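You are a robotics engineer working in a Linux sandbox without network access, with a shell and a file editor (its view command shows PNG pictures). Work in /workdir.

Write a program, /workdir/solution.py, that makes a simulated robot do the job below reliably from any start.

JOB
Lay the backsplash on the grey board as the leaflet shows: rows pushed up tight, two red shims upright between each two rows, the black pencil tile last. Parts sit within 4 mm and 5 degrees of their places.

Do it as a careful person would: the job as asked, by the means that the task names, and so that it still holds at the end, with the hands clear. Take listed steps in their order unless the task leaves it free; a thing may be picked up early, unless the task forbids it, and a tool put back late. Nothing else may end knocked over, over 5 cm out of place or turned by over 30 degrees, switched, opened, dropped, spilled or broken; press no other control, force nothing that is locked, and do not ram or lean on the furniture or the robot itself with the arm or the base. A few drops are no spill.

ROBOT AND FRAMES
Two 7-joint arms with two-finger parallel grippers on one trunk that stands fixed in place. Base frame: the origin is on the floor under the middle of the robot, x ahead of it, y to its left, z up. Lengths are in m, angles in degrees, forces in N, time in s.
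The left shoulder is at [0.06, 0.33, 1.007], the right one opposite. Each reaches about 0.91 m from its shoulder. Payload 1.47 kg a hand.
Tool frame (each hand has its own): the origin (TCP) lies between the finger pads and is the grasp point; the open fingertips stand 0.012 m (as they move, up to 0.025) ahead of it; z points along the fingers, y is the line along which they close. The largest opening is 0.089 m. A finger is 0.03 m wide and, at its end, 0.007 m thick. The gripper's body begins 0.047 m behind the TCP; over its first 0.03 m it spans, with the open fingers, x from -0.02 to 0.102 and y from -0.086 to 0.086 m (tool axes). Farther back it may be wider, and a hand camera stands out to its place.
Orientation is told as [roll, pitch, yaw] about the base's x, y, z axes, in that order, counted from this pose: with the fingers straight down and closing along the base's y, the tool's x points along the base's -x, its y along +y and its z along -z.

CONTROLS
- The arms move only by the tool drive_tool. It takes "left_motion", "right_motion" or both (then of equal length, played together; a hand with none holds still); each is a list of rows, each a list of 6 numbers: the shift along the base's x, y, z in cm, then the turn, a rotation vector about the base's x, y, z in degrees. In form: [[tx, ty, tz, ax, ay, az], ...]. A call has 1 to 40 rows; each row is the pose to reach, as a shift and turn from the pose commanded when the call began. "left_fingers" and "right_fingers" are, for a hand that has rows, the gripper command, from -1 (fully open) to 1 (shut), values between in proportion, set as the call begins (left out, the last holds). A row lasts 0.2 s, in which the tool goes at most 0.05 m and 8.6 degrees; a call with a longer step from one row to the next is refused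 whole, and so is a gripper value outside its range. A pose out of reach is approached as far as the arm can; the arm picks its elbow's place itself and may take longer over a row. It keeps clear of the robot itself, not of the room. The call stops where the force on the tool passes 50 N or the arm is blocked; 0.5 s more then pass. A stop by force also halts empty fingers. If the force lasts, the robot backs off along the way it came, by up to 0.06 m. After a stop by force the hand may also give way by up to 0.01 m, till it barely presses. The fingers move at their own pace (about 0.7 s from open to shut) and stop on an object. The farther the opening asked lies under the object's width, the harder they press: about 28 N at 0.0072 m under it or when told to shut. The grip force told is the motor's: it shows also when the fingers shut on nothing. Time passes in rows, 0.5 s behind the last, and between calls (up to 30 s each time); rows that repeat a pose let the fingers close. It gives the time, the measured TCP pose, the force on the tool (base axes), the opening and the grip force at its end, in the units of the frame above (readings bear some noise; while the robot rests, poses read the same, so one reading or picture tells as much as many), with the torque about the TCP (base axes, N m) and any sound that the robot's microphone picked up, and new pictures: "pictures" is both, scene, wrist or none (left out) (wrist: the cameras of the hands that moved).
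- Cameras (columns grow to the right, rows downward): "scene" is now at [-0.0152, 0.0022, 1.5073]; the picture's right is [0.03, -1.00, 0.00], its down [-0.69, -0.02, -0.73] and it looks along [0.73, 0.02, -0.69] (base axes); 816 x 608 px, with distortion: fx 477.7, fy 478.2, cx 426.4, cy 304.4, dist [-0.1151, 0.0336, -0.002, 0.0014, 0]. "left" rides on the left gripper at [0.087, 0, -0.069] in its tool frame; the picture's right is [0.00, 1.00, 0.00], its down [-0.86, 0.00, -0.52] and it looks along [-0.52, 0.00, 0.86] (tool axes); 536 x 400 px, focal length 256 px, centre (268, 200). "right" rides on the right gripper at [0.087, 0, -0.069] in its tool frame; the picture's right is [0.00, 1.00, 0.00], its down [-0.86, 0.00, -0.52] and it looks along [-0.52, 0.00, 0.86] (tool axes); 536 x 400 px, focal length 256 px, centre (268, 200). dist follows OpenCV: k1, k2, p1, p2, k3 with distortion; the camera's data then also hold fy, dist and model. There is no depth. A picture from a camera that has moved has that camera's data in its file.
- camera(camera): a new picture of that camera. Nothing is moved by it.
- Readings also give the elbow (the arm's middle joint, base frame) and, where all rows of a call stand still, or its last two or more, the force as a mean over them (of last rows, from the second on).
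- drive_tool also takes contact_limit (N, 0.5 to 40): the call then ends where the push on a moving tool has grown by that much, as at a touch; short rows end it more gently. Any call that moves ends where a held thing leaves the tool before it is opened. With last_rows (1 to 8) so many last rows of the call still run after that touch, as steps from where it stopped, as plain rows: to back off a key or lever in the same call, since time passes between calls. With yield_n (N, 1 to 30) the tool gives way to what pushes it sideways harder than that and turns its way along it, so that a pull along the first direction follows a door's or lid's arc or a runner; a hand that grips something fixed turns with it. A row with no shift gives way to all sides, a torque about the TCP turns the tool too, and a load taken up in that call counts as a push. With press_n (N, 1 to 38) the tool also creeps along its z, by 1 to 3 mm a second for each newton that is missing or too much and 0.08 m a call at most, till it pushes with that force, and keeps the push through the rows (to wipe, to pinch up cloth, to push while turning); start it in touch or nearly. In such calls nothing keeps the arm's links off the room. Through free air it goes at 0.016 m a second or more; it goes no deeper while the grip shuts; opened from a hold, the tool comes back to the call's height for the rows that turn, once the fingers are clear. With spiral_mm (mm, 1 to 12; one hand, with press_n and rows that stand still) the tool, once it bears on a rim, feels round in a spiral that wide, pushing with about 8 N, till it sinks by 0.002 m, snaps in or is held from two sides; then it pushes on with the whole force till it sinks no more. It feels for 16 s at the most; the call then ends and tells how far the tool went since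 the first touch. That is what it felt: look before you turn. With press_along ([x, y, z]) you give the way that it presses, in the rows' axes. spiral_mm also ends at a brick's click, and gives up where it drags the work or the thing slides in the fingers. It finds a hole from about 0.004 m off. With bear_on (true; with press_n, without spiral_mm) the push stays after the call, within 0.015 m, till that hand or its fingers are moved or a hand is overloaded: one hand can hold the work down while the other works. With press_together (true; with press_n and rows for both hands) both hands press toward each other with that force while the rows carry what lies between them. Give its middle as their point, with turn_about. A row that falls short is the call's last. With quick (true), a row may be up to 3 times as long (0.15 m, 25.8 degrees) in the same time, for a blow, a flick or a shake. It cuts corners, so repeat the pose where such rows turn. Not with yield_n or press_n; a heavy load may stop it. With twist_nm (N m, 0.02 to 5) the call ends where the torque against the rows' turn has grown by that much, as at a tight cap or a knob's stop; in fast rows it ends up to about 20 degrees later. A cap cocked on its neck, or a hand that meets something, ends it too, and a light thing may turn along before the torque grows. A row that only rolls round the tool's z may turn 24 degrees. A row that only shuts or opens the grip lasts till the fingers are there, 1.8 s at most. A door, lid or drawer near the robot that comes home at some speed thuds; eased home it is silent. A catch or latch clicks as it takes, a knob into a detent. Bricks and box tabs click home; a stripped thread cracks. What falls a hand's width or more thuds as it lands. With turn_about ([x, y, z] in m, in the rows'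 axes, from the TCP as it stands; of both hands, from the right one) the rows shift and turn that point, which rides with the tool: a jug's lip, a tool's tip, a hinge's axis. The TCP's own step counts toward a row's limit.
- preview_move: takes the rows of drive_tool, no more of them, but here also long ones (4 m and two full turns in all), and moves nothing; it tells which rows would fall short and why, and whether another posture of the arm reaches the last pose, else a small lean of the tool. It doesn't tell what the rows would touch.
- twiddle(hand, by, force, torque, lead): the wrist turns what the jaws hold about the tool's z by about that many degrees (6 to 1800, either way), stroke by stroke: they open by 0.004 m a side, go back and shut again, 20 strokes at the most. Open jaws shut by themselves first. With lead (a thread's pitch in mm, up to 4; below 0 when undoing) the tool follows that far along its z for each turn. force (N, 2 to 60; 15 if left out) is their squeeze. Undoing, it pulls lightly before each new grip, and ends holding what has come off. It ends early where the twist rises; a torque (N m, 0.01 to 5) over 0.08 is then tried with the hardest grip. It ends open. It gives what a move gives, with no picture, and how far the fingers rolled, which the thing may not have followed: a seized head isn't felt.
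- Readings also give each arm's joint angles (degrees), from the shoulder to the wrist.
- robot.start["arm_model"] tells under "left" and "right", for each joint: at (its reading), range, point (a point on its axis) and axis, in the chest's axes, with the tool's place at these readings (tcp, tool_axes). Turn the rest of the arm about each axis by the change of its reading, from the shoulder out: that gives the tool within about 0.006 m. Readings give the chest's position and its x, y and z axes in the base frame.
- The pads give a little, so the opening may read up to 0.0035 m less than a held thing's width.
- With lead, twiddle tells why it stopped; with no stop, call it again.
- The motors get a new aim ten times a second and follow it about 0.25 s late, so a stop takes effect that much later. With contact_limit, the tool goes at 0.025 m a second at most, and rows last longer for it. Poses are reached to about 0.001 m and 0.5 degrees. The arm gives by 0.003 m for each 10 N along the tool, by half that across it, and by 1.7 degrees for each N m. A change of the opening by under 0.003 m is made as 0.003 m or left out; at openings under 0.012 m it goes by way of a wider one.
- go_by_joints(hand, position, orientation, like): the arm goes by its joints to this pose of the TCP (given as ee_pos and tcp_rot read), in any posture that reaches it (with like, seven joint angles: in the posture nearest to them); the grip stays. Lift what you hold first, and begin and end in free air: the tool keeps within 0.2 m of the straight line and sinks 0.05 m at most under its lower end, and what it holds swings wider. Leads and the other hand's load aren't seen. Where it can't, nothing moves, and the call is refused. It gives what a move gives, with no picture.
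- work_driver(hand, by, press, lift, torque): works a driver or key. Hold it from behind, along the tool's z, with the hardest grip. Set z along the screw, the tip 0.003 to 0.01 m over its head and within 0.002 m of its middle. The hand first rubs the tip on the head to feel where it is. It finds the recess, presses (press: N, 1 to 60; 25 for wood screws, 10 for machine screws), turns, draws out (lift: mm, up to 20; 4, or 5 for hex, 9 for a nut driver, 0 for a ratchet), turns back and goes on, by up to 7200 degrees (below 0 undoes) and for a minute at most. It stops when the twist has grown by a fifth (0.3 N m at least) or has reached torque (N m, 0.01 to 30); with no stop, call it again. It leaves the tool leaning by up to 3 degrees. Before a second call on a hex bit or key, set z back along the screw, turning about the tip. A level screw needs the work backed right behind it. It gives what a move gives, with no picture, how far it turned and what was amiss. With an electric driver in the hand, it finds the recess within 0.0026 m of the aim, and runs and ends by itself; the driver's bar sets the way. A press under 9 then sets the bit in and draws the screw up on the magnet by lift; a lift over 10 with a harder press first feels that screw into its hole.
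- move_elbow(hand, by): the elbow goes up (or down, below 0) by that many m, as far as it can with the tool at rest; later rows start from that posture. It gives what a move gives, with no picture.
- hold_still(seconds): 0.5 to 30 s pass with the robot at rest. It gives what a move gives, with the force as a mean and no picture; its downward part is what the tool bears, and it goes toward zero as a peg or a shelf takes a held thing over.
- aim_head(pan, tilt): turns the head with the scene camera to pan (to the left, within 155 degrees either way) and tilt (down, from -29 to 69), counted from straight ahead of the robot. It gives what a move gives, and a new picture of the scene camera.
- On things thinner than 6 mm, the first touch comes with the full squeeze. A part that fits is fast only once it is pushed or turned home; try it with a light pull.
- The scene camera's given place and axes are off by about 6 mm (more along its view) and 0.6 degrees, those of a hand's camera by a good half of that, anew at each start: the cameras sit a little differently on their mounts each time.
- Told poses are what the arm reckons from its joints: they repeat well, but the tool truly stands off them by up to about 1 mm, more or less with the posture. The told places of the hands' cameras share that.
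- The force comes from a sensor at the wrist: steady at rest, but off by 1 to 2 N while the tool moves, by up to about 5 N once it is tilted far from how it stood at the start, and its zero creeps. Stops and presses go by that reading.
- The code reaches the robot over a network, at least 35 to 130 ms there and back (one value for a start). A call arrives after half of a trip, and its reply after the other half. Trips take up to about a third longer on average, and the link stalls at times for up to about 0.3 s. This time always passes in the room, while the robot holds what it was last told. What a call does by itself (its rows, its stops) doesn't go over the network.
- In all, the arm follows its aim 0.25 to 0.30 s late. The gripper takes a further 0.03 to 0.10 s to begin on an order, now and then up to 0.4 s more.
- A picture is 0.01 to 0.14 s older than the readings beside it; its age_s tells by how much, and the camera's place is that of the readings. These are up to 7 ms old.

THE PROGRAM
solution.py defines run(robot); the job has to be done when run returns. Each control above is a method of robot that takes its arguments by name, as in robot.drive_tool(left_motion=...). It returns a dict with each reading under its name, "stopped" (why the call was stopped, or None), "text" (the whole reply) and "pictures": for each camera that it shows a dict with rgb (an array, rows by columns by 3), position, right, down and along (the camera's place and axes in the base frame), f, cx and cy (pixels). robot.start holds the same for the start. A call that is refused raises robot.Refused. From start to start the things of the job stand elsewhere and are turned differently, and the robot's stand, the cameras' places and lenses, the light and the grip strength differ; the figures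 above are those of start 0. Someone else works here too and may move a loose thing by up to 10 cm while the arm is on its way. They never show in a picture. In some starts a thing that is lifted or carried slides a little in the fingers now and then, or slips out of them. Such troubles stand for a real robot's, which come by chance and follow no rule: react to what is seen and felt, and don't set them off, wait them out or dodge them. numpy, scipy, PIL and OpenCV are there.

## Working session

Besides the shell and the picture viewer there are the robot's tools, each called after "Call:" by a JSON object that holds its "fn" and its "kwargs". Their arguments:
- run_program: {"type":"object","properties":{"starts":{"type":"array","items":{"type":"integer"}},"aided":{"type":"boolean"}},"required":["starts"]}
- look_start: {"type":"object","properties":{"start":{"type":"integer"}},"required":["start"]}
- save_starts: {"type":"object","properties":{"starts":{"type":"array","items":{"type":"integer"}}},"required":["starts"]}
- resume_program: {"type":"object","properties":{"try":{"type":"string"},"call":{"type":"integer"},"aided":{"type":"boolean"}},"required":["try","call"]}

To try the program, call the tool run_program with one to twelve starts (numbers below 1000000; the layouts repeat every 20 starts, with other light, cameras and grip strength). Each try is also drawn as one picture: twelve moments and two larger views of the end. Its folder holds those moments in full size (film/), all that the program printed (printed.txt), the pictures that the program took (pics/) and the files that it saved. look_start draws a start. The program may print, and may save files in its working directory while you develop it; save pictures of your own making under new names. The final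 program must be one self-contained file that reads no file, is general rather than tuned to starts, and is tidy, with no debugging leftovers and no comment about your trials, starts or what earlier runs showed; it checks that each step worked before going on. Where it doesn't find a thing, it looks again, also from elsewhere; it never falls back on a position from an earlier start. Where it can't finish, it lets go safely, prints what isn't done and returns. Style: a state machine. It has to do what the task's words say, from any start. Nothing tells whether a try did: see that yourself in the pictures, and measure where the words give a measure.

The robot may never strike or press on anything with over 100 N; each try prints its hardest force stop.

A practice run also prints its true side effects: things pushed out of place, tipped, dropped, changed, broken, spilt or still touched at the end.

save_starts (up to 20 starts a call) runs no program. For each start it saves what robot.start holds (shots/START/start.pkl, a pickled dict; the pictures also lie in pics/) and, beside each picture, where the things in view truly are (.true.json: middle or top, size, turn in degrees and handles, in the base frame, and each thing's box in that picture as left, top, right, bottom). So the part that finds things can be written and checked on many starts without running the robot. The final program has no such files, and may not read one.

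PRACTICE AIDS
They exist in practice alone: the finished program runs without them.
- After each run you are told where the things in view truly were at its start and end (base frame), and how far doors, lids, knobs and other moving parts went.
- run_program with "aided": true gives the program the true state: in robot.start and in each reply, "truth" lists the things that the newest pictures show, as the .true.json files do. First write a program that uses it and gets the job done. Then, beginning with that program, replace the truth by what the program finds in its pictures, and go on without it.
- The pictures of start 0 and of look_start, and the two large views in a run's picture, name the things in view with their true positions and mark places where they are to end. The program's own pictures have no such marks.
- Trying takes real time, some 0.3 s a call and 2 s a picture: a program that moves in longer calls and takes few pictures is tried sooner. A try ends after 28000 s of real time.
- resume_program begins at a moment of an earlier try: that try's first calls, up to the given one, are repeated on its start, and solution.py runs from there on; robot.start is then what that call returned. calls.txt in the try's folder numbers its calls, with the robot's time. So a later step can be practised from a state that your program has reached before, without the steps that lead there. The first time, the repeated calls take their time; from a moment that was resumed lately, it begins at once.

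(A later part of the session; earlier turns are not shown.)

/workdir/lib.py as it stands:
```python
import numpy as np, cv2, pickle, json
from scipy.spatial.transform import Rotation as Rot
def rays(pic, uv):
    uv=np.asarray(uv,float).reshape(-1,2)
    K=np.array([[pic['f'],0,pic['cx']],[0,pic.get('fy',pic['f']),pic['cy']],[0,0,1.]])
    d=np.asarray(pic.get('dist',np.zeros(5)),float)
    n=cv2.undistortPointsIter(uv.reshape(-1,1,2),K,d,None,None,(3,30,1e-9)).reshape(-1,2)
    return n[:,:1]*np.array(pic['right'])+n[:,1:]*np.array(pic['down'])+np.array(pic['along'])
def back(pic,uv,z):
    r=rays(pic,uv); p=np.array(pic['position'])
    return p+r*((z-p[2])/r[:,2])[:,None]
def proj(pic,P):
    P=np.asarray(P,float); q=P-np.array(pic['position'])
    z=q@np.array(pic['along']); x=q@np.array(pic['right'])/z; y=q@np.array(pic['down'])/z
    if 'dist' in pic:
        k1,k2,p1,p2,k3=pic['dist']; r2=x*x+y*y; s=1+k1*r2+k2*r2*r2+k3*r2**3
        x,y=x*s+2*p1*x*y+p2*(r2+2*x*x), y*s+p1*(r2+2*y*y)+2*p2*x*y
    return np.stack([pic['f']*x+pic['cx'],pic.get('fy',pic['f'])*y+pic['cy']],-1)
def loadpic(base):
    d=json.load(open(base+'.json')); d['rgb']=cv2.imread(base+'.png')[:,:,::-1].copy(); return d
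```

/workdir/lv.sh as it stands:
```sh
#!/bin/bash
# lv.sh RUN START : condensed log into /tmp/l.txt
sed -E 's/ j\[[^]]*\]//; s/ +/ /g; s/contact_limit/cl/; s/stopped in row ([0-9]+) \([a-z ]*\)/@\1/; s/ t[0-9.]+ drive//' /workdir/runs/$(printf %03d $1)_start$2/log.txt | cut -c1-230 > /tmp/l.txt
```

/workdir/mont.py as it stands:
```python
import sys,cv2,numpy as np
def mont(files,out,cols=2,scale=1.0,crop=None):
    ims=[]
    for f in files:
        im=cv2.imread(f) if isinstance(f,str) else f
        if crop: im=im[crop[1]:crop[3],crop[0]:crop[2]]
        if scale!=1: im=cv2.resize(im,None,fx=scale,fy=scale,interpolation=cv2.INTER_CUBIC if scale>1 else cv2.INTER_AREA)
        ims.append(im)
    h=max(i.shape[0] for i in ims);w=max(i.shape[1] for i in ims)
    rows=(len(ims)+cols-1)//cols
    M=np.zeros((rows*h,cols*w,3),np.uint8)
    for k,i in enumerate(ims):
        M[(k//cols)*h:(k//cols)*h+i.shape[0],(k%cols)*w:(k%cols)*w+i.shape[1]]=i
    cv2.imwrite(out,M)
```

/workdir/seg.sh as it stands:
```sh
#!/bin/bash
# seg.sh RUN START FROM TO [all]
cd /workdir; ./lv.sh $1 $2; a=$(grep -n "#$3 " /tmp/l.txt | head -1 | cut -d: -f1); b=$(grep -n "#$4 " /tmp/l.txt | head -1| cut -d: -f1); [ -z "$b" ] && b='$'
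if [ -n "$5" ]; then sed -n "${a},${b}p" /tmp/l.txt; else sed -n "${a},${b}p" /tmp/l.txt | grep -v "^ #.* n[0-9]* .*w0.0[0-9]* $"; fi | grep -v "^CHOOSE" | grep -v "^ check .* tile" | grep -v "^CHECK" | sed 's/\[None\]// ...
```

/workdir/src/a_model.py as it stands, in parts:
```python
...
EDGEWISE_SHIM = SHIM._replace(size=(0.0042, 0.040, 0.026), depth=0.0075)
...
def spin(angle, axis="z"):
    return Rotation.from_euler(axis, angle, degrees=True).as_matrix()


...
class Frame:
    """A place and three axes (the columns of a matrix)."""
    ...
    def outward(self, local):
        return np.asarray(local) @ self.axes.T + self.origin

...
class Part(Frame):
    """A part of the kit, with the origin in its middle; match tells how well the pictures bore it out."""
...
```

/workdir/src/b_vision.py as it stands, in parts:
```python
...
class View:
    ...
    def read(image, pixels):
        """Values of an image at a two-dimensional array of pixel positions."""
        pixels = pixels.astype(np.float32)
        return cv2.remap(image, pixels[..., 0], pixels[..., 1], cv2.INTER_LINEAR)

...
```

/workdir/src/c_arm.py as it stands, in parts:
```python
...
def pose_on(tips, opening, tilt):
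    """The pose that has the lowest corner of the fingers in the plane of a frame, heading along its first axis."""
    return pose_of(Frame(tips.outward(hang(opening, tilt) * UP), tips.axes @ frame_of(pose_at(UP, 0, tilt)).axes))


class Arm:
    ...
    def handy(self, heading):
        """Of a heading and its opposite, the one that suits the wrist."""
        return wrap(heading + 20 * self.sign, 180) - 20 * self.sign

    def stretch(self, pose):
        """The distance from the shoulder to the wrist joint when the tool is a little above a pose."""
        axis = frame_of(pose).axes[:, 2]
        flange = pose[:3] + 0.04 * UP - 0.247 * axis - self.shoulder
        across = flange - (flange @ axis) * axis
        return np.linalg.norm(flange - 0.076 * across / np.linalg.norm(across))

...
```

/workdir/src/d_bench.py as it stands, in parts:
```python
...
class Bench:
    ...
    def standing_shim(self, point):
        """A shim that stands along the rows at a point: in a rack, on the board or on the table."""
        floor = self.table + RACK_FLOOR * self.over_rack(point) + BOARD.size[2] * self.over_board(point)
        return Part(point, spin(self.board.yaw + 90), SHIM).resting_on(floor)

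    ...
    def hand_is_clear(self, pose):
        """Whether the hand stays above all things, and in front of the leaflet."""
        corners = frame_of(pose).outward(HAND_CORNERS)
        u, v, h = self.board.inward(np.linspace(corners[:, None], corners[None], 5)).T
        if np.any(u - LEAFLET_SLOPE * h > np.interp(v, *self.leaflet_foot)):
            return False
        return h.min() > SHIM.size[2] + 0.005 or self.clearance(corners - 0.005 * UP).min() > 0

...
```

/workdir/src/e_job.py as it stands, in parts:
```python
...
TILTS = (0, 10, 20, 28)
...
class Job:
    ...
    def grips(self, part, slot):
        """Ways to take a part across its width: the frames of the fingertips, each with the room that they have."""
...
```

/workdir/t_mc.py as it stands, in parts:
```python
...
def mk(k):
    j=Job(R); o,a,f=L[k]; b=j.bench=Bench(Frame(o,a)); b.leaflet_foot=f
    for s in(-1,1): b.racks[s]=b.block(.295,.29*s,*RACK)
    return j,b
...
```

```bash
cd /workdir && cat > t_66.py <<'EOF'
exec(open('/workdir/t_mc.py').read().split("if __name__")[0])
j,b=mk(46); b.loose=[b.standing_shim(b.board.outward((.295,.222,0)))]
for rpy in ([0.9,-30.2,-179.8],[-1,30.4,0.4]):
    p=Part(b.board.outward((.3017,.3016,.013)),b.board.axes@Rotation.from_euler('xyz',rpy,degrees=True).as_matrix(),EDGEWISE_SHIM)
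    for (tips,room) in j.grips(p,None):
        arm=j.arms[0]; tips=Frame(tips.origin,tips.axes@spin(arm.handy(tips.yaw)-tips.yaw))
        for tilt in (-30,-15)+TILTS:
            pose=pose_on(tips,.04,tilt); print(room,tilt,pose.round(3),round(arm.stretch(pose),3),b.hand_is_clear(pose))
EOF
python3 t_66.py | head -12; ./seg.sh 38 78 436 460 all | cut -c1-170; python3 rp.py 38.78 388 389 390 >/dev/null; cp v/a.png v/b.png; python3 rp.py 38.66 334 335 336
```

```text
0.018 -30 [  0.788   0.264   0.794  -0.426 -60.194   1.565] 0.906 False
0.018 -15 [  0.787   0.264   0.792   0.149 -45.198   1.104] 0.852 True
0.018 0 [  0.786   0.263   0.79    0.48  -30.2     0.9  ] 0.79 True
0.018 10 [  0.787   0.264   0.792   0.646 -20.201   0.829] 0.748 True
0.018 20 [  0.788   0.264   0.793   0.792 -10.202   0.79 ] 0.704 True
0.018 28 [ 0.788  0.264  0.794  0.902 -2.203  0.778] 0.668 True
0.018 -30 [  0.796   0.264   0.789  -0.426 -60.194   1.565] 0.915 False
0.018 -15 [  0.796   0.264   0.787   0.149 -45.198   1.104] 0.861 True
0.018 0 [  0.794   0.264   0.785   0.48  -30.2     0.9  ] 0.798 True
0.018 10 [  0.795   0.264   0.787   0.646 -20.201   0.829] 0.756 True
0.018 20 [  0.796   0.264   0.788   0.792 -10.202   0.79 ] 0.712 True
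0.018 28 [ 0.796  0.264  0.788  0.902 -2.203  0.778] 0.676 True
 #436 l n8 [198.5 203.8 99.7] rot[ 0.1 28.1 -179.8] F[-0.3 -0.6 -0.5] w0.0889 PIC 
 TRUE white tile [178.1 185.8 -6. ] 8.0 tilt 0
 RACK 352 m0.97 | TRUE [297. 351. 13.] t0 ; [326. 215. -9.] t90
SEEK 
 #437 l n13 [-18.6 360.9 269.1] rot[ -0.2 0.1 179.9] F[-0.3 -0.6 -0.5] w0.0889 
 #438 t1062.3 go_by l n0 [-18.6 360.9 268.9] rot[ 0. 0. -180.] F[-0.5 -0.5 0.1] w0.0889 
 #439 camera
 #440 l n16 [308.5 210.7 100.3] rot[ -0.1 28.1 -179.6] F[-0.6 -0.8 -0.6] w0.0889 PIC 
 TRUE tile shim [326.2 215.2 -9. ] 2.0 tilt 90
 #441 l n6 [228.2 296.2 100. ] rot[ -0.1 28.1 -179.6] F[-0.5 -0.5 -0.7] w0.0889 PIC 
 #442 l n8 [228.5 125.3 99.8] rot[ -0.1 28.1 -179.6] F[-0.4 -0.9 -0.8] w0.0889 PIC 
 examined [324. 211. -0.] -> ('shim  [326. 216.1 -8.9] rpy [0. 0. 3.1] m0.67', (0.026, 0.04, 0.0042)) | TRUE tile shim [326.2 215.2 -9. ] y2 t90.0
APPROACH 
 #443 l n6 [316.5 216. 82. ] rot[ -0.2 27.8 -176.8] F[-0.2 -0.6 -0.8] w0.0695 PIC 
 TRUE tile shim [326.2 215.2 -9. ] 2.0 tilt 90
 seen shim  [324.6 215.2 -8.9] rpy [0. 0. 1.8] m0.89 ('left', array([ 2., 28., 0.]), np.float64(0.0))
FREE 
GRIP 
 #444 l n5 [324.3 215.1 35.8] rot[ -0.2 27.9 -178.3] F[-0.5 -0.8 -0.6] w0.0436 
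 #445 l n24 [324.5 215.6 17.5] rot[ -0.2 27.9 -178.2] F[-0.3 -0.1 -0.3] w0.0436 cl=4.0 @23: TOUCH
 #446 l n4 [325. 216.8 18.9] rot[ -0.2 28.1 -178.2] F[-1.5 1. 3.1] w0.0161 
 SETBACK the fingers missed the shim
RECOVER 
 #447 l n4 [324.8 216.9 19. ] rot[ -0.2 28. -178.3] F[-0.2 -1. -0.9] w0.0209 
 #448 l n4 [324. 213.4 96.9] rot[ -0.2 28. -178.3] F[-0.4 -0.5 -0.7] w0.0209 
READ_RACK 
 #449 l n5 [278.2 289.2 99.8] rot[ 0.2 28.1 -179.6] F[-0.3 -0.9 -0.6] w0.0889 PIC 
 #450 l n6 [199.1 373.9 100.2] rot[ 0.2 28.1 -179.6] F[-0.5 -0.9 -0.6] w0.0889 PIC 
 #451 l n8 [198.4 203.8 100.1] rot[ 0.1 28.1 -179.7] F[-0.3 -0.9 -0.7] w0.0889 PIC 
 TRUE white tile [178.1 185.8 -6. ] 8.0 tilt 0
 RACK 353 m0.91 | TRUE [297. 351. 13.] t0 ; [325. 228. -9.] t90
SEEK 
 #452 l n13 [-18.7 360.5 269.2] rot[ 0. 0.1 -180. ] F[-0.6 -0.4 -0.2] w0.0889 
 #453 t1099.9 go_by l n0 [-18.3 360.8 268.9] rot[ 0.2 -0.2 179.8] F[-0.5 -0.3 -0.5] w0.0889 
 #454 camera
 #455 l n16 [309. 223.7 99.9] rot[ 0. 27.9 -179.7] F[-0.9 -0.8 -0.6] w0.0889 PIC 
 TRUE tile shim [325.3 228.2 -9. ] 2.0 tilt 90
 #456 l n6 [228.5 309.2 99.5] rot[ 0. 27.9 -179.7] F[-0.3 -0.9 -0.5] w0.0889 PIC 
 #457 l n8 [229. 138.1 99.9] rot[ 0. 27.9 -179.7] F[-0.6 -0.9 -0.2] w0.0889 PIC 
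 examined [324. 224. -0.] -> ('shim  [325.5 229.3 -8.9] rpy [0. 0. 2.] m0.71', (0.026, 0.04, 0.0042)) | TRUE tile shim [325.3 228.2 -9. ] y2 t90.0
APPROACH 
 #458 l n6 [315.7 229.6 82. ] rot[ -0.2 27.8 -177.9] F[-0.7 -0.9 -0.7] w0.0695 PIC 
 TRUE tile shim [325.3 228.2 -9. ] 2.0 tilt 90
 seen shim  [324.9 229.2 -8.9] rpy [0. 0. 1.4] m0.92 ('left', array([ 1.6, 28. , 0. ]), np.float64(0.0))
FREE 
 SETBACK a place is out of reach
RECOVER 
 #459 l n3 [315.2 229. 99.3] rot[ -0.2 27.8 -177.9] F[-0.7 -0.8 -0.5] w0.0695 
READ_RACK 
 #460 l n4 [278.3 289.3 99.7] rot[ -0.2 28. -179.7] F[-0.7 -0.7 -0.5] w0.0889 PIC 
```

View /workdir/v/a.png

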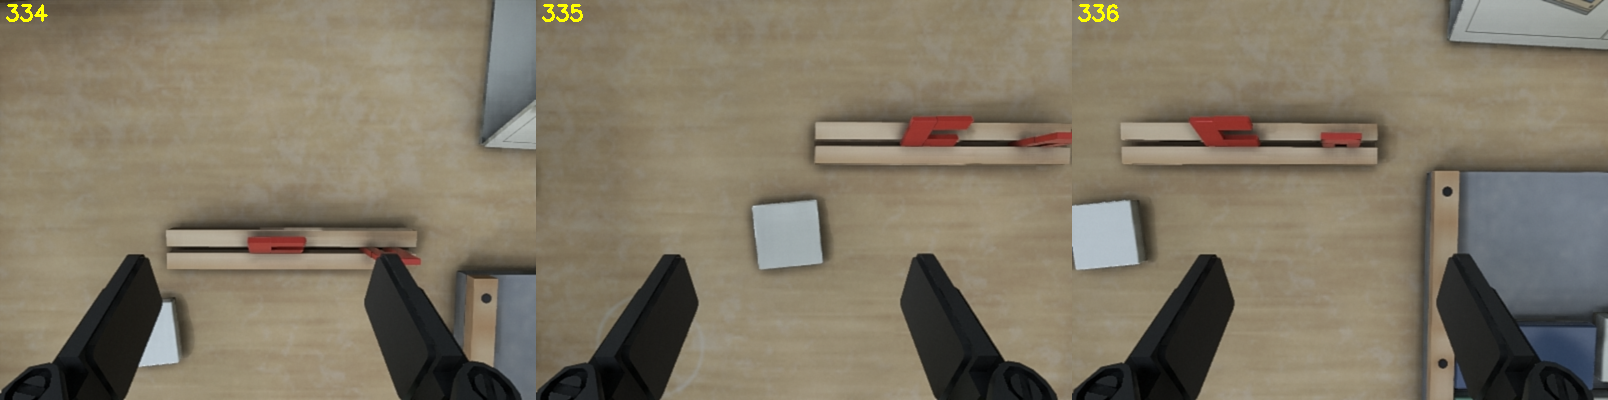

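View /workdir/v/b.png

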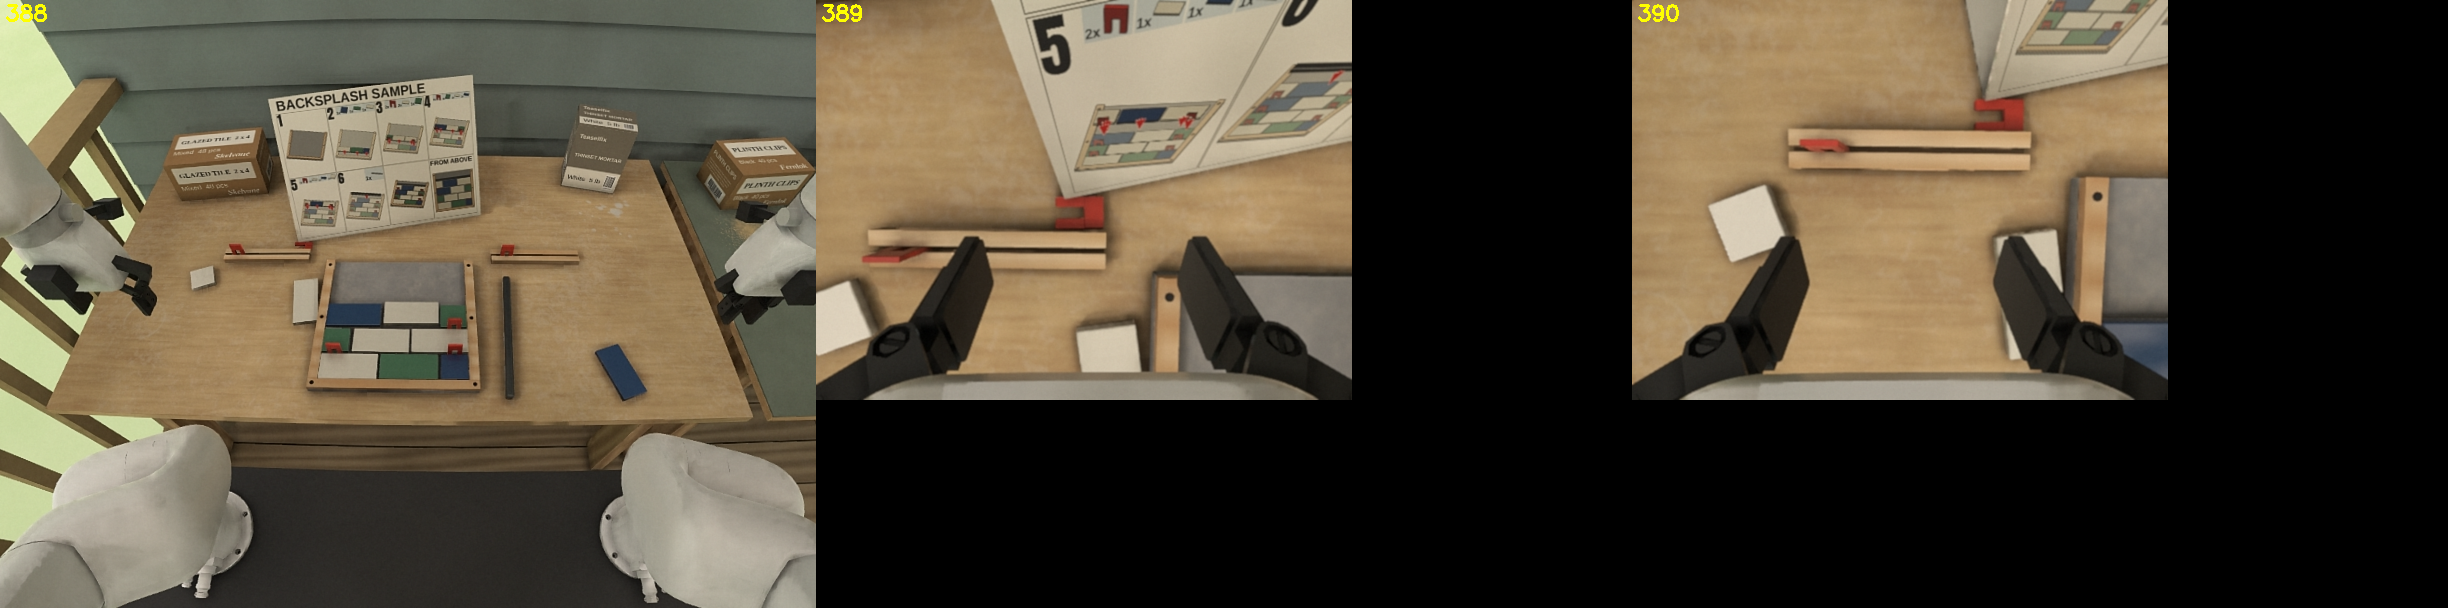

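```bash
cd /workdir && ls && wc -l src/* && cat build.sh && cat src/e_job.py
```

```text
__pycache__
ba.py
build.sh
bx.sh
cs.py
e38.py
e39.py
e40.py
e41.py
ed.py
ev.sh
exp1.py
exp_base.py
final_029.py
final_035.py
final_036.py
head.py
kin.py
lastpic.py
leaf.pkl
leaf.py
lg.sh
lib.py
lv.sh
m1.py
m2.py
m3.py
mont.py
mount_left.npy
mount_right.npy
old
pics
rp.py
runs
sb.sh
seg.sh
shots
solution.py
src
start0
t1.py
t2.py
t_66.py
t_bare.py
t_bias.py
t_cal.py
t_chk.py
t_chk2.py
t_chk3.py
t_col.py
t_det.py
t_drift.py
t_drift2.py
t_end.py
t_end2.py
t_err.py
t_ex.py
t_fin.py
t_fin2.py
t_fit.py
t_hand.py
t_ik.py
t_ik2.py
t_j.py
t_leaf.py
t_leaf2.py
t_leaf3.py
t_log.py
t_mc.py
t_pen.py
t_rack.py
t_re.py
t_shim.py
t_slide.py
t_sw.py
t_sweep.py
t_sweep2.py
t_unit.py
t_up.py
tri.py
v
v_pen.png
   152 src/a_model.py
   301 src/b_vision.py
   227 src/c_arm.py
   269 src/d_bench.py
   856 src/e_job.py
   156 src/z_dev.py
  1961 total
#!/bin/bash
# build.sh final | build.sh [drop rates, e.g. "tile=0.4,red=0.5,black=1"]
cd /workdir
if [ "$1" = final ]; then cat src/[a-y]_*.py > solution.py; else cat src/[a-z]_*.py | sed "s/dict(DROPS)/dict($1)/" > solution.py; fi
python3 -m py_compile solution.py && wc -l solution.py

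# -------------------------------------------------------------------------------------------------------- job

CARRY_HEIGHT = 0.052          # of a carried part's underside above the board, which clears the standing shims
TILTS = (0, 10, 20, 28)
HEAD_POSES = ((0, 55), (15, 48), (-15, 48), (0, 64))
GRIP_OFFSETS = (0, -0.01, 0.01, -0.02, 0.02, -0.028, 0.028)
SHIM_GRIP_OFFSETS = (0, -0.006, 0.006)
SHIM_NUDGES = [(0.00075 * step, 0) for step in (0, 2, -2, 1, -1, 3, -3, 4, -4)]
GROOVE_NUDGES = sorted(np.arange(-0.003, 0.0031, 0.0004), key=abs)
TILE_NUDGES = ((0, 0), (0.003, 0), (0, 0.003), (0, -0.003), (0.003, 0.005), (0.003, -0.005))
CORRECT_FROM = np.array([0.0028, 0.0021, 3.0])          # errors along u, along v and in yaw
STRICTER_BY_ROW = np.array([0.0, 0.0002, 0.0])          # later rows, pushed up tight, use up more of the tolerance
CORRECTIONS_ALLOWED, SEARCHES_ALLOWED, SETBACKS_ALLOWED, STEPS_ALLOWED = 3, 3, 30, 900

Grip = namedtuple("Grip", "cost arm tips pose room")


class State(Enum):
    FIND_BOARD = auto()
    SIGHT_BOARD = auto()
    CALIBRATE = auto()
    SURVEY = auto()
    READ_RACK = auto()
    SEEK = auto()
    CHOOSE = auto()
    APPROACH = auto()
    FREE = auto()
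    GRIP = auto()
    CARRY = auto()
    SET_DOWN = auto()
    INSPECT = auto()
    SHIFT = auto()
    CENTRE = auto()
    PUSH = auto()
    CHECK = auto()
    PARK = auto()
    STAND_UP = auto()
    TURN_OVER = auto()
    RECOVER = auto()
    FINISH = auto()
    DONE = auto()


class Job:
    """The state machine: each state has a method of its name, which returns the next state."""

    def __init__(self, robot):
        self.robot = robot
        self.arms = [Arm(robot, "left"), Arm(robot, "right")]
        self.head_poses = cycle(HEAD_POSES)
        self.head_mount = self.head_grey = self.head_sighting = None
        self.bench = None
        self.arm = self.part = self.plan = self.held = None
        self.slot = None                      # where the part in work is to go; None if it is to be parked
        self.disturbed = False                # whether something may have struck the laid parts
        self.searches = self.setbacks = self.steps = 0

    def run(self):
        state = State.FIND_BOARD
        while state is not State.DONE:
            self.steps += 1
            try:
                state = getattr(self, state.name.lower())()
            except (Setback, self.robot.Refused) as setback:
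                print(f"Setback in {state.name}: {setback}")
                self.setbacks += 1
                if state is State.FINISH:
                    return
                state = State.RECOVER if self.setbacks < SETBACKS_ALLOWED + 4 else State.FINISH

    # -- getting to know the bench

    def turn_head(self):
        pan, tilt = next(self.head_poses)
        return self.robot.aim_head(pan=pan, tilt=tilt)["pictures"]["scene"]

    def head_look(self):
        for arm in self.arms:
            arm.rest()
        return View(self.robot.camera(camera="scene")["pictures"]["scene"], self.head_mount, self.head_grey)

    def find_board(self):
        for arm in self.arms:
            arm.home()
        base = Frame(np.zeros(3), np.eye(3))
        for _ in HEAD_POSES:
            view = View(self.turn_head())
            view.grey = view.mean_logs(lattice(np.arange(0.35, 0.75, 0.01), np.arange(-0.45, 0.45, 0.01), BOARD_HEIGHT))
            for found in search(view, BOARD, base, (0.3, 0.8), (-0.35, 0.35), BOARD_HEIGHT - BOARD.size[2], cell=0.004):
                board = Frame(found.origin, spin(wrap(found.yaw, 90)))
                board.origin = board.outward((-BOARD.size[0] / 2, 0, BOARD.size[2] / 2))
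                screws = self.screws_in(view, board, 0.012)
                if len(screws) >= 4:
                    self.bench, self.head_sighting = Bench(board), (view, screws)
                    self.head_grey = self.grey_card(view)
                    return State.SIGHT_BOARD
        print("The board was not found.")
        return State.FINISH

    @staticmethod
    def screws_in(view, board, radius):
        """The board's screws that a view shows within a radius of their places, each with its point and pixel."""
        found = [(screw, find_screw(view, board.outward(screw), radius)) for screw in SCREWS]
        return [(screw, point, view.project(point)) for screw, point in found if point is not None]

    def grey_card(self, view):
        face = lattice(np.linspace(0.03, 0.25, 12), np.linspace(-0.11, 0.11, 12))
        return view.mean_logs(self.bench.board.outward(face))

    def sight_board(self):
        """The head camera may be some centimetres out, so a hand camera corrects the board's place."""
        board = self.bench.board
        self.take(self.arms[0])
        view = self.arm.glide(pose_at(board.outward((0.11, 0.0, 0.19)), board.yaw, 20), opening=0.0, look=True)
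        offsets = [point - board.outward(screw) for screw, point, _ in self.screws_in(view, board, 0.06)]
        if len(offsets) < 4:
            raise Setback("the hand camera does not see the board's screws")
        self.bench.board = Frame(board.origin + np.median(offsets, 0), board.axes)
        return State.CALIBRATE

    def calibrate(self):
        """Feel the board's height, then fit its place and the three cameras' mounts to the screws seen."""
        board, heights, sightings = self.bench.board, [], [(2, *self.head_sighting)]
        for index, arm in enumerate(self.arms):
            self.take(arm)
            for u, v, h, heading, tilt in ((0.11, 0.0, 0.19, 0, 20), (0.13, 0.0, 0.18, -90, 15),
                                           (0.13, 0.06, 0.09, -90, 0), (0.07, 0.09, 0.08, 0, 0)):
                pose = pose_at(board.outward((u, v * arm.sign, h)), board.yaw + heading * arm.sign, tilt)
                view = arm.glide(pose, opening=0.0, look=True)
                sightings.append((index, view, self.screws_in(view, board, 0.028)))
                if arm.grey is None:
                    arm.grey = self.grey_card(view)
            arm.glide(at_height(arm.pose, board.origin[2] + hang(0, 0) + 0.012))
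            if not arm.feel(raised(arm.pose, -0.03), limit=3.5):
                raise Setback("the board was not felt")
            heights.append(arm.tool.origin[2] - hang(0, 0))

        def board_of(values):
            origin = np.append(board.origin[:2] + values[:2], np.mean(heights))
            return Frame(origin, spin(board.yaw + np.degrees(values[2])))

        def misses(values):
            mounts, placed, result = values[3:].reshape(3, 6), board_of(values), []
            for index, view, screws in sightings:
                view.remount(mounts[index])
                result += [view.project(placed.outward(screw)) - pixel for screw, _, pixel in screws]
            return np.concatenate(result)

        doubt = np.concatenate([[1, 1, 1], np.tile([0.004] * 3 + [0.007] * 3, 2), [0.007] * 3 + [0.011] * 3])
        values = np.zeros(len(doubt))
        for softness in (5.0, 0.4):
            values = least_squares(lambda x: np.append(misses(x), 0.3 * x / doubt), values,
                                   loss="soft_l1", f_scale=softness, x_scale=0.001).x
        if len(misses(values)) < 40 or np.median(abs(misses(values))) > 0.7:
            raise Setback("the cameras do not agree on the board")
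        self.bench.board = board_of(values)
        self.arms[0].mount, self.arms[1].mount, self.head_mount = values[3:].reshape(3, 6)
        return State.SURVEY

    def survey(self):
        """Find the tiles on the table, the shims in their racks and the leaflet with the head camera."""
        view, bench = self.head_look(), self.bench
        bench.loose = []
        guesses = [part for kind in TILES
                   for part in search(view, kind, bench.board, SPAN_U, SPAN_V, bench.table, bench.parts)]
        for guess in sorted(guesses, key=lambda part: -part.match):
            taken = any(other.distance(guess.origin) < 0 or guess.distance(other.origin) < 0 for other in bench.parts)
            if guess.kind in bench.missing() and guess.match > 0.45 and not taken:
                part = refine([view], guess, reach=0.005)
                if part.match > 0.7 and not bench.over_board(part.origin):
                    bench.loose.append(part)
        for sign in (-1, 1):
            shims = []
            for point in red_patches(view, bench.board, (0.26, 0.34), sorted((sign * 0.2, sign * 0.45)),
                                     bench.table + 0.033):
                shim = Part(point, spin(bench.board.yaw + 90), SHIM).resting_on(bench.table + RACK_FLOOR)
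                shims.append(self.fit_upper_edges([view], shim, 0.005))
            shims = [shim for shim in shims if shim.match > 0.6]
            if len(shims) == 3:
                u, v, _ = bench.board.inward(np.mean([shim.origin for shim in shims], 0))
                bench.racks.setdefault(sign, bench.block(u, v, *RACK))
            bench.loose += shims
        if bench.leaflet_foot is None:
            bench.leaflet_foot = white_front(view, bench.board, (0.335, 0.48), SPAN_V, bench.table)
        return State.CHOOSE

    def fit_upper_edges(self, views, shim, reach):
        """Fit a shim that stands along the rows by as much of it as rises well above a rack."""
        return refine(views, shim, UNTURNED, reach, max(shim.top - SHIM.depth, self.bench.table + RACK[2] + 0.003))

    # -- searching for a lost part

    def read_rack(self):
        """Find the shims in a rack anew, for one that falls there may knock the others along the groove."""
        bench, rack = self.bench, self.bench.rack_beside(self.part.origin)
        views, fits = self.look_around(rack.origin, 0.10), []
        for (kind, turn), v in product(((SHIM, 90), (EDGEWISE_SHIM, 0)), np.arange(-0.072, 0.073, 0.006)):
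            guess = Part(rack.outward((0, v, 0)), spin(rack.yaw + turn), kind).resting_on(bench.table + RACK_FLOOR)
            fits.append(self.fit_upper_edges(views, guess, 0.005) if views else replace(guess, match=0.0))
        bench.loose = [part for part in bench.loose if not bench.in_groove(part) or rack.distance(part.origin) > 0]
        for shim in sorted(fits, key=lambda shim: -shim.match):
            apart = all(other.distance(shim.origin) > shim.half[:2].max() - 0.004
                        for other in bench.loose if bench.in_groove(other))
            if shim.match > (0.62 if shim.kind is SHIM else 0.72) and apart and SHIM in bench.missing():
                bench.admit(shim)
        return State.CHOOSE

    def seek(self):
        """Search for a part that is unaccounted for: follow up each sign of its colour with a close look."""
        bench, sought = self.bench, self.bench.missing()
        sought += [kind for kind in UPTURNED if any(other.size == kind.size for other in sought)]
        for view in self.overviews():
            for colour in dict.fromkeys(kind.colour for kind in sought):
                kinds = [kind for kind in sought if kind.colour == colour]
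                for point in self.signs(view, kinds)[:2]:
                    part = self.examine(point, kinds)
                    if part:
                        bench.admit(part)
                        return State.CHOOSE
        self.searches += 1
        self.turn_head()
        return State.SURVEY

    def overviews(self):
        """The head camera's picture, then those of the hands from above either side and above the board."""
        yield self.head_look()
        board = self.bench.board
        for arm, v in zip(self.arms * 2, (0.38, -0.38, 0.05)):
            self.take(arm)
            yield arm.glide(pose_at(board.outward((0.18, v, 0.18)), board.yaw, 28), opening=WIDEST, look=True)

    def signs(self, view, kinds):
        """Points where a view shows something like one of some kinds, the likeliest first."""
        bench = self.bench
        if SHIM in kinds:
            return red_patches(view, bench.board, (SPAN_U[0], 0.44), SPAN_V, bench.board.origin[2], bench.parts)
        guesses = [part for kind in kinds
                   for part in search(view, kind, bench.board, SPAN_U, SPAN_V, bench.table + 0.008, bench.parts)]
        return [guess.origin for guess in sorted(guesses, key=lambda part: -part.match)]

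    def look_around(self, point, h):
        """Views of a point from up to three sides, at a height above the board; none if fewer than two are in reach."""
        board, options = self.bench.board, []
        u, v, _ = board.inward(point)
        for arm, tilt in product(sorted(self.arms, key=lambda arm: np.linalg.norm(arm.shoulder - point)), (28, 0)):
            poses = [pose_at(board.outward((u + du - 0.0015 * tilt, v + dv, h)), board.yaw, tilt)
                     for du, dv in ((0.027, 0), (-0.053, 0.085), (-0.053, -0.085))]
            options.append((arm, [pose for pose in poses if self.strain(arm, pose) < np.inf]))
        arm, poses = max(options, key=lambda option: len(option[1]))
        if len(poses) < 2:
            return []
        self.take(arm)
        return [arm.glide(pose, opening=WIDEST, look=True) for pose in poses]

    def examine(self, point, kinds):
        """Look closely at a point; gives the new part of one of some kinds that lies there, or None."""
        bench, views = self.bench, self.look_around(point, 0.16 if PENCIL in kinds else 0.10)
        if not views:
            return None
        part = self.shim_in(views, point) if SHIM in kinds else self.tile_in(views, point, kinds)
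        if not part or any(other.kind.colour == part.kind.colour and other.distance(part.origin) < 0.003
                           and abs(other.origin[2] - part.origin[2]) < 0.004 for other in bench.parts):
            return None
        if part.kind is not SHIM:
            level = refine(views, part.resting_on(bench.floor(part.origin)), reach=0.004)
< truncated lines 362-657 >
..._for(self.bench.target(slot, slot.slack).origin + CARRY_HEIGHT * UP)
        (u, v, _), far = board.inward(self.arm.pose[:3]), board.inward(above[:3])[0]
        if slot.kind is PENCIL:
            v = np.sign(v) * max(abs(v), PENCIL.size[0] / 2 + BOARD.size[1] / 2 + BATTEN_WIDTH)
        corner = pose_at(board.outward((far, v, 0)), *above[3:])
        self.bring(*([corner] if slot.kind is PENCIL or slot.row and far > u + 0.03 else []), above)
        return State.SET_DOWN

    def set_down(self):
        """Lower the part between its neighbours until it rests on the board, and let go of it."""
        slot = self.slot
        target = self.bench.target(slot, slot.slack)
        pose = self.thread_pencil(target.origin) if slot.kind is PENCIL else self.enter(target.origin)
        if not self.arm.feel(raised(pose, 0.002), raised(pose, -0.008)):
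            raise Setback(f"the {slot.kind.name} did not come to rest")
        self.let_go()
        self.bench.place(slot, target)
        return State.INSPECT

    def enter(self, origin):
        """Bring a tile or a shim to just above the board, shifting it a little wherever it meets a neighbour.

        A touch lower than the battens' tops is the board itself, met early by a part that has slid in the fingers.
        """
        arm, slot, axes = self.arm, self.slot, self.bench.board.axes
        low, high = self.bench.lane(slot)
        entry, pose = (self.pose_for(origin + axes[:, 1] * (np.clip(slot.v, low + margin, high - margin) - slot.v))
                       for margin in np.minimum((0.004, 0.0008), (high - low) / 2))
        arm.glide(at_height(entry, arm.pose[2]))
        for nudge in SHIM_NUDGES if slot.kind is SHIM else TILE_NUDGES:
            start = raised(shifted(entry, axes[:, :2] @ nudge), 0.003)
            arm.glide(at_height(arm.pose, start[2] + 0.016), raised(start, 0.016))
            if arm.feel(start, step=0.0015):
                if arm.pose[2] > entry[2] + BATTEN_HEIGHT - 0.0015:
                    continue
                start = at_height(start, arm.pose[2] + 0.0015)
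                arm.creep(start)
            if not np.allclose(entry, pose) and arm.feel(start + pose - entry):
                return raised(arm.pose + (entry - pose) * 0.3, -0.003)
            return raised(start + pose - entry, -0.003)
        raise Setback(f"the {slot.kind.name} does not go into its place")

    def thread_pencil(self, origin):
        """The pencil tile just fits: dip one end, feel for the board and the batten with it, then level the tile."""
        arm, way, lever = self.arm, self.bench.board.axes[:, 1] * -self.arm.sign, PENCIL.size[0] / 2
        dip, sag = 5.0, 0.0

        def dipped(pitch, shift, height):
            rise = np.sin(np.radians(pitch)) * lever
            return self.pose_for(origin + way * shift + (rise + height) * UP, sag - pitch)

        for start in (-0.012, -0.035):
            arm.glide(at_height(arm.pose, dipped(dip, start, 0.025)[2]), dipped(dip, start, 0.025))
            if not arm.feel(dipped(dip, start, -0.02), step=0.0015):
                raise Setback("the pencil tile did not find the board")
            height = arm.pose[2] - dipped(dip, start, 0.0)[2]
            arm.creep(dipped(dip, start, height + 0.003))
            if arm.feel(dipped(dip, start + 0.035, height + 0.003), limit=2.5):
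                shift = (arm.pose - dipped(dip, 0.0, 0.0))[:3] @ way - 0.0006
                sag = np.degrees(height / lever)
                arm.creep(dipped(dip + sag, shift, 0.003))
                arm.feel(dipped(0, shift, 0.003), step=0.001)
                return dipped(0, shift, 0.0)
        raise Setback("the pencil tile did not find the batten")

    def inspect(self):
        """Rise from the part and see where it has come to lie."""
        arm, slot = self.arm, self.slot
        view = arm.glide(raised(arm.pose, 0.012), raised(arm.pose, 0.045 if slot.kind is SHIM else 0.06), look=True)
        if slot.kind is SHIM:
            views = [view, self.hover(self.facing(slot.part), 0.056, look=True)]
            seen = fit_standing(views, slot.part, self.bench.board.origin[2] + 0.014)
        else:
            seen = refine([view], slot.part)
        if seen.match < 0.55:
            slot.fill(None)
            raise Setback(f"the {slot} is not where it was put")
        slot.part = seen
        return State.CHOOSE

    def shift(self):
        """Draw a laid tile to its place."""
        bench, slot = self.bench, self.slot
        shift = -bench.board.axes[:, :2] @ bench.residue(slot)[:2]
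        self.drag(slot.part, shift)
        bench.place(slot, replace(slot.part, origin=slot.part.origin + shift))
        return State.INSPECT

    def centre(self):
        """Bring a standing shim to its place along the joint by closing the fingers loosely on its edges."""
        bench, slot = self.bench, self.slot
        shim, goal = bench.target(slot, 0, bench.error(slot)[1]), bench.target(slot)
        self.take(min(self.arms, key=lambda arm: np.linalg.norm(arm.shoulder - shim.origin)))
        arm, start = self.arm, self.facing(shim)
        self.hover(start, 0.04)
        if arm.feel(start, step=0.003):
            raise Setback(f"the fingers met the {slot}")
        arm.set_fingers(SHIM.size[0] + 0.001)
        arm.feel(*[shifted(start, goal.origin - shim.origin)] * 2, limit=12.0)
        arm.set_fingers(0.04)
        bench.place(slot, goal)
        return State.INSPECT

    # -- pushing a row up tight

    def pusher(self, slot):
        """The arm, its pose at the touch with the part in its place, and the opening for the push."""
        board, poses = self.bench.board, []
        opening = min(slot.kind.size[0] - 0.024, 0.07)
        for tilt in TILTS:
            sine, cosine = np.sin(np.radians(tilt)), np.cos(np.radians(tilt))
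            lead = FINGER_WIDTH / 2 * cosine + (0.0055 / cosine - fingertip(opening)) * sine
            u = slot.u + slot.kind.size[1] / 2 + lead + slot.slack + 0.005
            poses.append(pose_at(board.outward((u, slot.v, 0.003 + hang(opening, tilt))), board.yaw, tilt))
        arm, start = self.easiest(poses, self.arms)
        return arm, shifted(start, -board.axes[:, 0] * (slot.slack + 0.005)), opening

    def push(self):
        """Push a part toward the near batten with the edges of both fingers, which also squares it."""
        bench, slot = self.bench, self.slot
        way, aim, (u, v, yaw) = bench.board.axes[:, 0], bench.aim(slot), bench.error(slot)
        arm, pose, opening = self.pusher(slot)
        self.take(arm)
        for margin in (0.005, 0.018, 0.031):
            start = shifted(pose, way * (max(u, 0) + margin + 0.0007 * abs(yaw)))
            self.hover(start, opening)
            arm.glide(raised(start, slot.kind.size[2] + 0.008))
            if not arm.feel(start, step=0.003, limit=4.0):
                break
        else:
            raise Setback(f"the fingers met something behind the {slot}")
        force = 5.0 + 2 * slot.corrections
        if slot.backed and not aim:
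            arm.feel(*[shifted(pose, -0.001 * force * way)] * 2, step=0.0007, limit=force)
        else:
            arm.feel(*[shifted(pose, aim * way)] * 3, step=0.0007, limit=force)
        slot.fill(bench.target(slot, max((arm.tool.origin - pose[:3]) @ way, 0), v), aim)
        if slot.kind is PENCIL:
            bench.line_up()
        arm.glide(start, raised(start, CARRY_HEIGHT))
        return State.CHOOSE

    def check(self):
        """Measure all that is laid, in two pictures from above; the first one shows the faces of the shims."""
        bench, board = self.bench, self.bench.board
        poses = [pose_at(board.outward((u, 0.0, 0.13)), board.yaw, tilt) for u, tilt in ((0.15, 0), (0.01, 15))]
        self.take(self.arm if self.strain(self.arm, *poses) < 3 else self.easiest(poses[:1], self.arms)[0])
        views = [self.arm.glide(pose, opening=0.0, look=True) for pose in poses]
        for slot in bench.slots:
            if slot.part:
                if slot.kind is SHIM:
                    guess = bench.target(slot, 0, bench.error(slot)[1])
                    seen = fit_standing(views[:1], guess, board.origin[2] + 0.013)
                else:
                    seen = refine(views, slot.part, reach=0.008 if self.disturbed else 0.004)
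                slot.part, slot.checked = seen if seen.match > 0.45 else None, True
        self.disturbed = False
        return State.CHOOSE

    # -- putting right a part that has strayed

    def park(self):
        """Put the held part down on a free spot of the table; a shim that is on its side or head is let topple."""
        arm, kind, bench = self.arm, self.held.kind, self.bench
        upend, unsteady = kind in TO_UPEND, kind not in (*TILES, *TO_UPEND, SHIM)
        outward = bench.board.yaw + 90 * arm.sign * upend
        heading = outward if not upend or kind is FLAT_SHIM and self.held.axes[0, 0] > 0 else outward - 180 * arm.sign
        self.slot = None
        for spot in bench.free_spots(kind, outward, arm.sign, (0.28, 0.46) if upend else (0.22, 0.57)):
            pose = self.pose_for(spot.origin, 30.0 * unsteady, heading)
            if self.strain(arm, pose, self.pinching(spot) if upend else pose) < np.inf:
                break
        else:
            raise Setback(f"there is no free spot for the {kind.name}")
        self.bring(raised(pose, CARRY_HEIGHT + BOARD.size[2]))
        self.put_down(pose)
        self.let_go()
        arm.glide(raised(arm.pose, 0.04))
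        self.part = spot
        if unsteady:
            return State.SEEK
        bench.loose.append(spot)
        if kind is FLAT_SHIM:
            return State.CHOOSE if bench.vacancy(spot.origin) is None else State.STAND_UP
        return State.TURN_OVER if upend else State.CHOOSE

    def put_down(self, pose):
        """Lower the held part from above a pose until it touches."""
        self.arm.glide(raised(pose, 0.025))
        if not self.arm.feel(raised(pose, -0.015), step=0.0015):
            raise Setback(f"the {self.held.kind.name} did not come to rest")

    @staticmethod
    def pinching(part):
        """The pose in which the fingers' corners hold a flat part by one end, the hand leaning to that side."""
        axes = part.axes @ frame_of(pose_at(UP, 180, -25)).axes
        end = part.outward((0.0035 - part.half[0], 0, part.half[2] - part.kind.depth))
        return pose_of(Frame(end - axes @ (FINGER_WIDTH / 2, 0, fingertip(part.kind.size[1])), axes))

    def pinch(self):
        """Take the parked part by one end; a quarter turn of the hand then has it upright."""
        pose, opening = self.pinching(self.part), self.part.kind.size[1] + 0.012
        self.hover(pose, opening)
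        self.close_on(self.part, pose, opening)

    def swing_up(self, pose):
        """Lift the pinched part and bend the wrist back, so that the part hangs upright above a pose."""
        above = raised(pose, 0.1)
        self.arm.glide(at_height(self.arm.pose, above[2] + 0.04))
        self.arm.go(above, WRIST_BACK)
        self.assure_hold()

    def leave_upright(self):
        arm, self.held = self.arm, None
        arm.set_fingers(arm.opening + 0.02)
        arm.glide(raised(arm.pose, 0.1))
        arm.rest()

    def stand_up(self):
        """Swing a flat shim upright and feel it into a rack's narrow groove; it is then searched for anew."""
        arm, board = self.arm, self.bench.board
        place = Frame(self.bench.vacancy(self.part.origin), board.axes)
        arm.rest()
        view = self.hover(pose_at(place.outward((-0.044, 0, 0.03)), board.yaw, 28), WIDEST, look=True)
        shim = self.bench.standing_shim(find_groove(view, place))
        self.pinch()
        seated = self.pose_for(shim.origin, 90, board.yaw)
        self.swing_up(seated)
        for nudge in GROOVE_NUDGES:
            above = raised(shifted(seated, board.axes[:, 0] * nudge), RACK[2] - RACK_FLOOR + 0.004)
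            arm.glide(at_height(arm.pose, max(arm.pose[2], above[2])), above)
            arm.feel(above, at_height(above, seated[2] + 0.001), limit=2.5)
            if arm.pose[2] < seated[2] + 0.005:
                self.leave_upright()
                return State.SEEK
        raise Setback("the shim does not go into the rack")

    def turn_over(self):
        """Stand an upturned tile on its end and push it over onto its back; it is then searched for anew."""
        arm, kind, heading = self.arm, self.part.kind, self.bench.board.yaw
        arm.rest()
        self.pinch()
        for spot in self.bench.free_spots(kind, heading, arm.sign, (0.22, 0.47)):
            foot = spot.outward(spot.half * (1, 0, -1))
            pose = self.pose_for(foot + spot.half[0] * UP, 90, heading)
            beyond = pose_at(foot + spot.axes @ (0.032, 0, kind.size[0] - 0.008 + hang(0, 0)), heading)
            if self.strain(arm, pose, beyond) < np.inf:
                break
        else:
            raise Setback(f"there is no room to turn the {kind.name}")
        self.swing_up(pose)
        self.put_down(pose)
        self.leave_upright()
        self.hover(beyond, 0.0)
        arm.glide(beyond)
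        arm.feel(shifted(beyond, -0.04 * spot.axes[:, 0]), step=0.003, limit=4.0)
        return State.SEEK

    # -- trouble and the end

    def recover(self):
        """Put down what the hand still holds and draw back; the part in work has to be found anew."""
        arm, bench = self.arm, self.bench
        if self.held and arm.holds(self.held.kind.size[1]):
            if self.slot:
                self.take(arm)
                return State.PARK
            arm.feel(at_height(arm.pose, bench.table), step=0.003)
        self.held = None
        if arm:
            if arm.reading("gripper_force") > 5:
                arm.set_fingers(arm.opening + 0.005)
            arm.glide(at_height(arm.pose, max(arm.pose[2], 0.85)))
        if self.head_mount is None:
            return State.FIND_BOARD if self.setbacks < len(HEAD_POSES) else State.FINISH
        bench.loose = [part for part in bench.loose if part is not self.part]
        self.disturbed, self.searches = any(slot.part for slot in bench.slots), 0
        was_shim = self.part and self.part.kind.colour == "red" and bench.rack_beside(self.part.origin)
        return State.READ_RACK if was_shim else State.CHOOSE

    def finish(self):
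        """Tell what isn't done, going by the last measurements, and take the hands away."""
        faults = ["the board is empty"]
        if self.bench:
            faults = [f"the {slot} is missing" for slot in self.bench.slots if not slot.part]
            faults += [f"the {slot} is off its place" for slot in self.bench.slots
                       if slot.part and not self.bench.in_place(slot)]
        print("Not done: " + "; ".join(faults) + "." if faults else "The backsplash is laid.")
        for arm in self.arms:
            arm.rest()
        return State.DONE


def run(robot):
    Job(robot).run()
```

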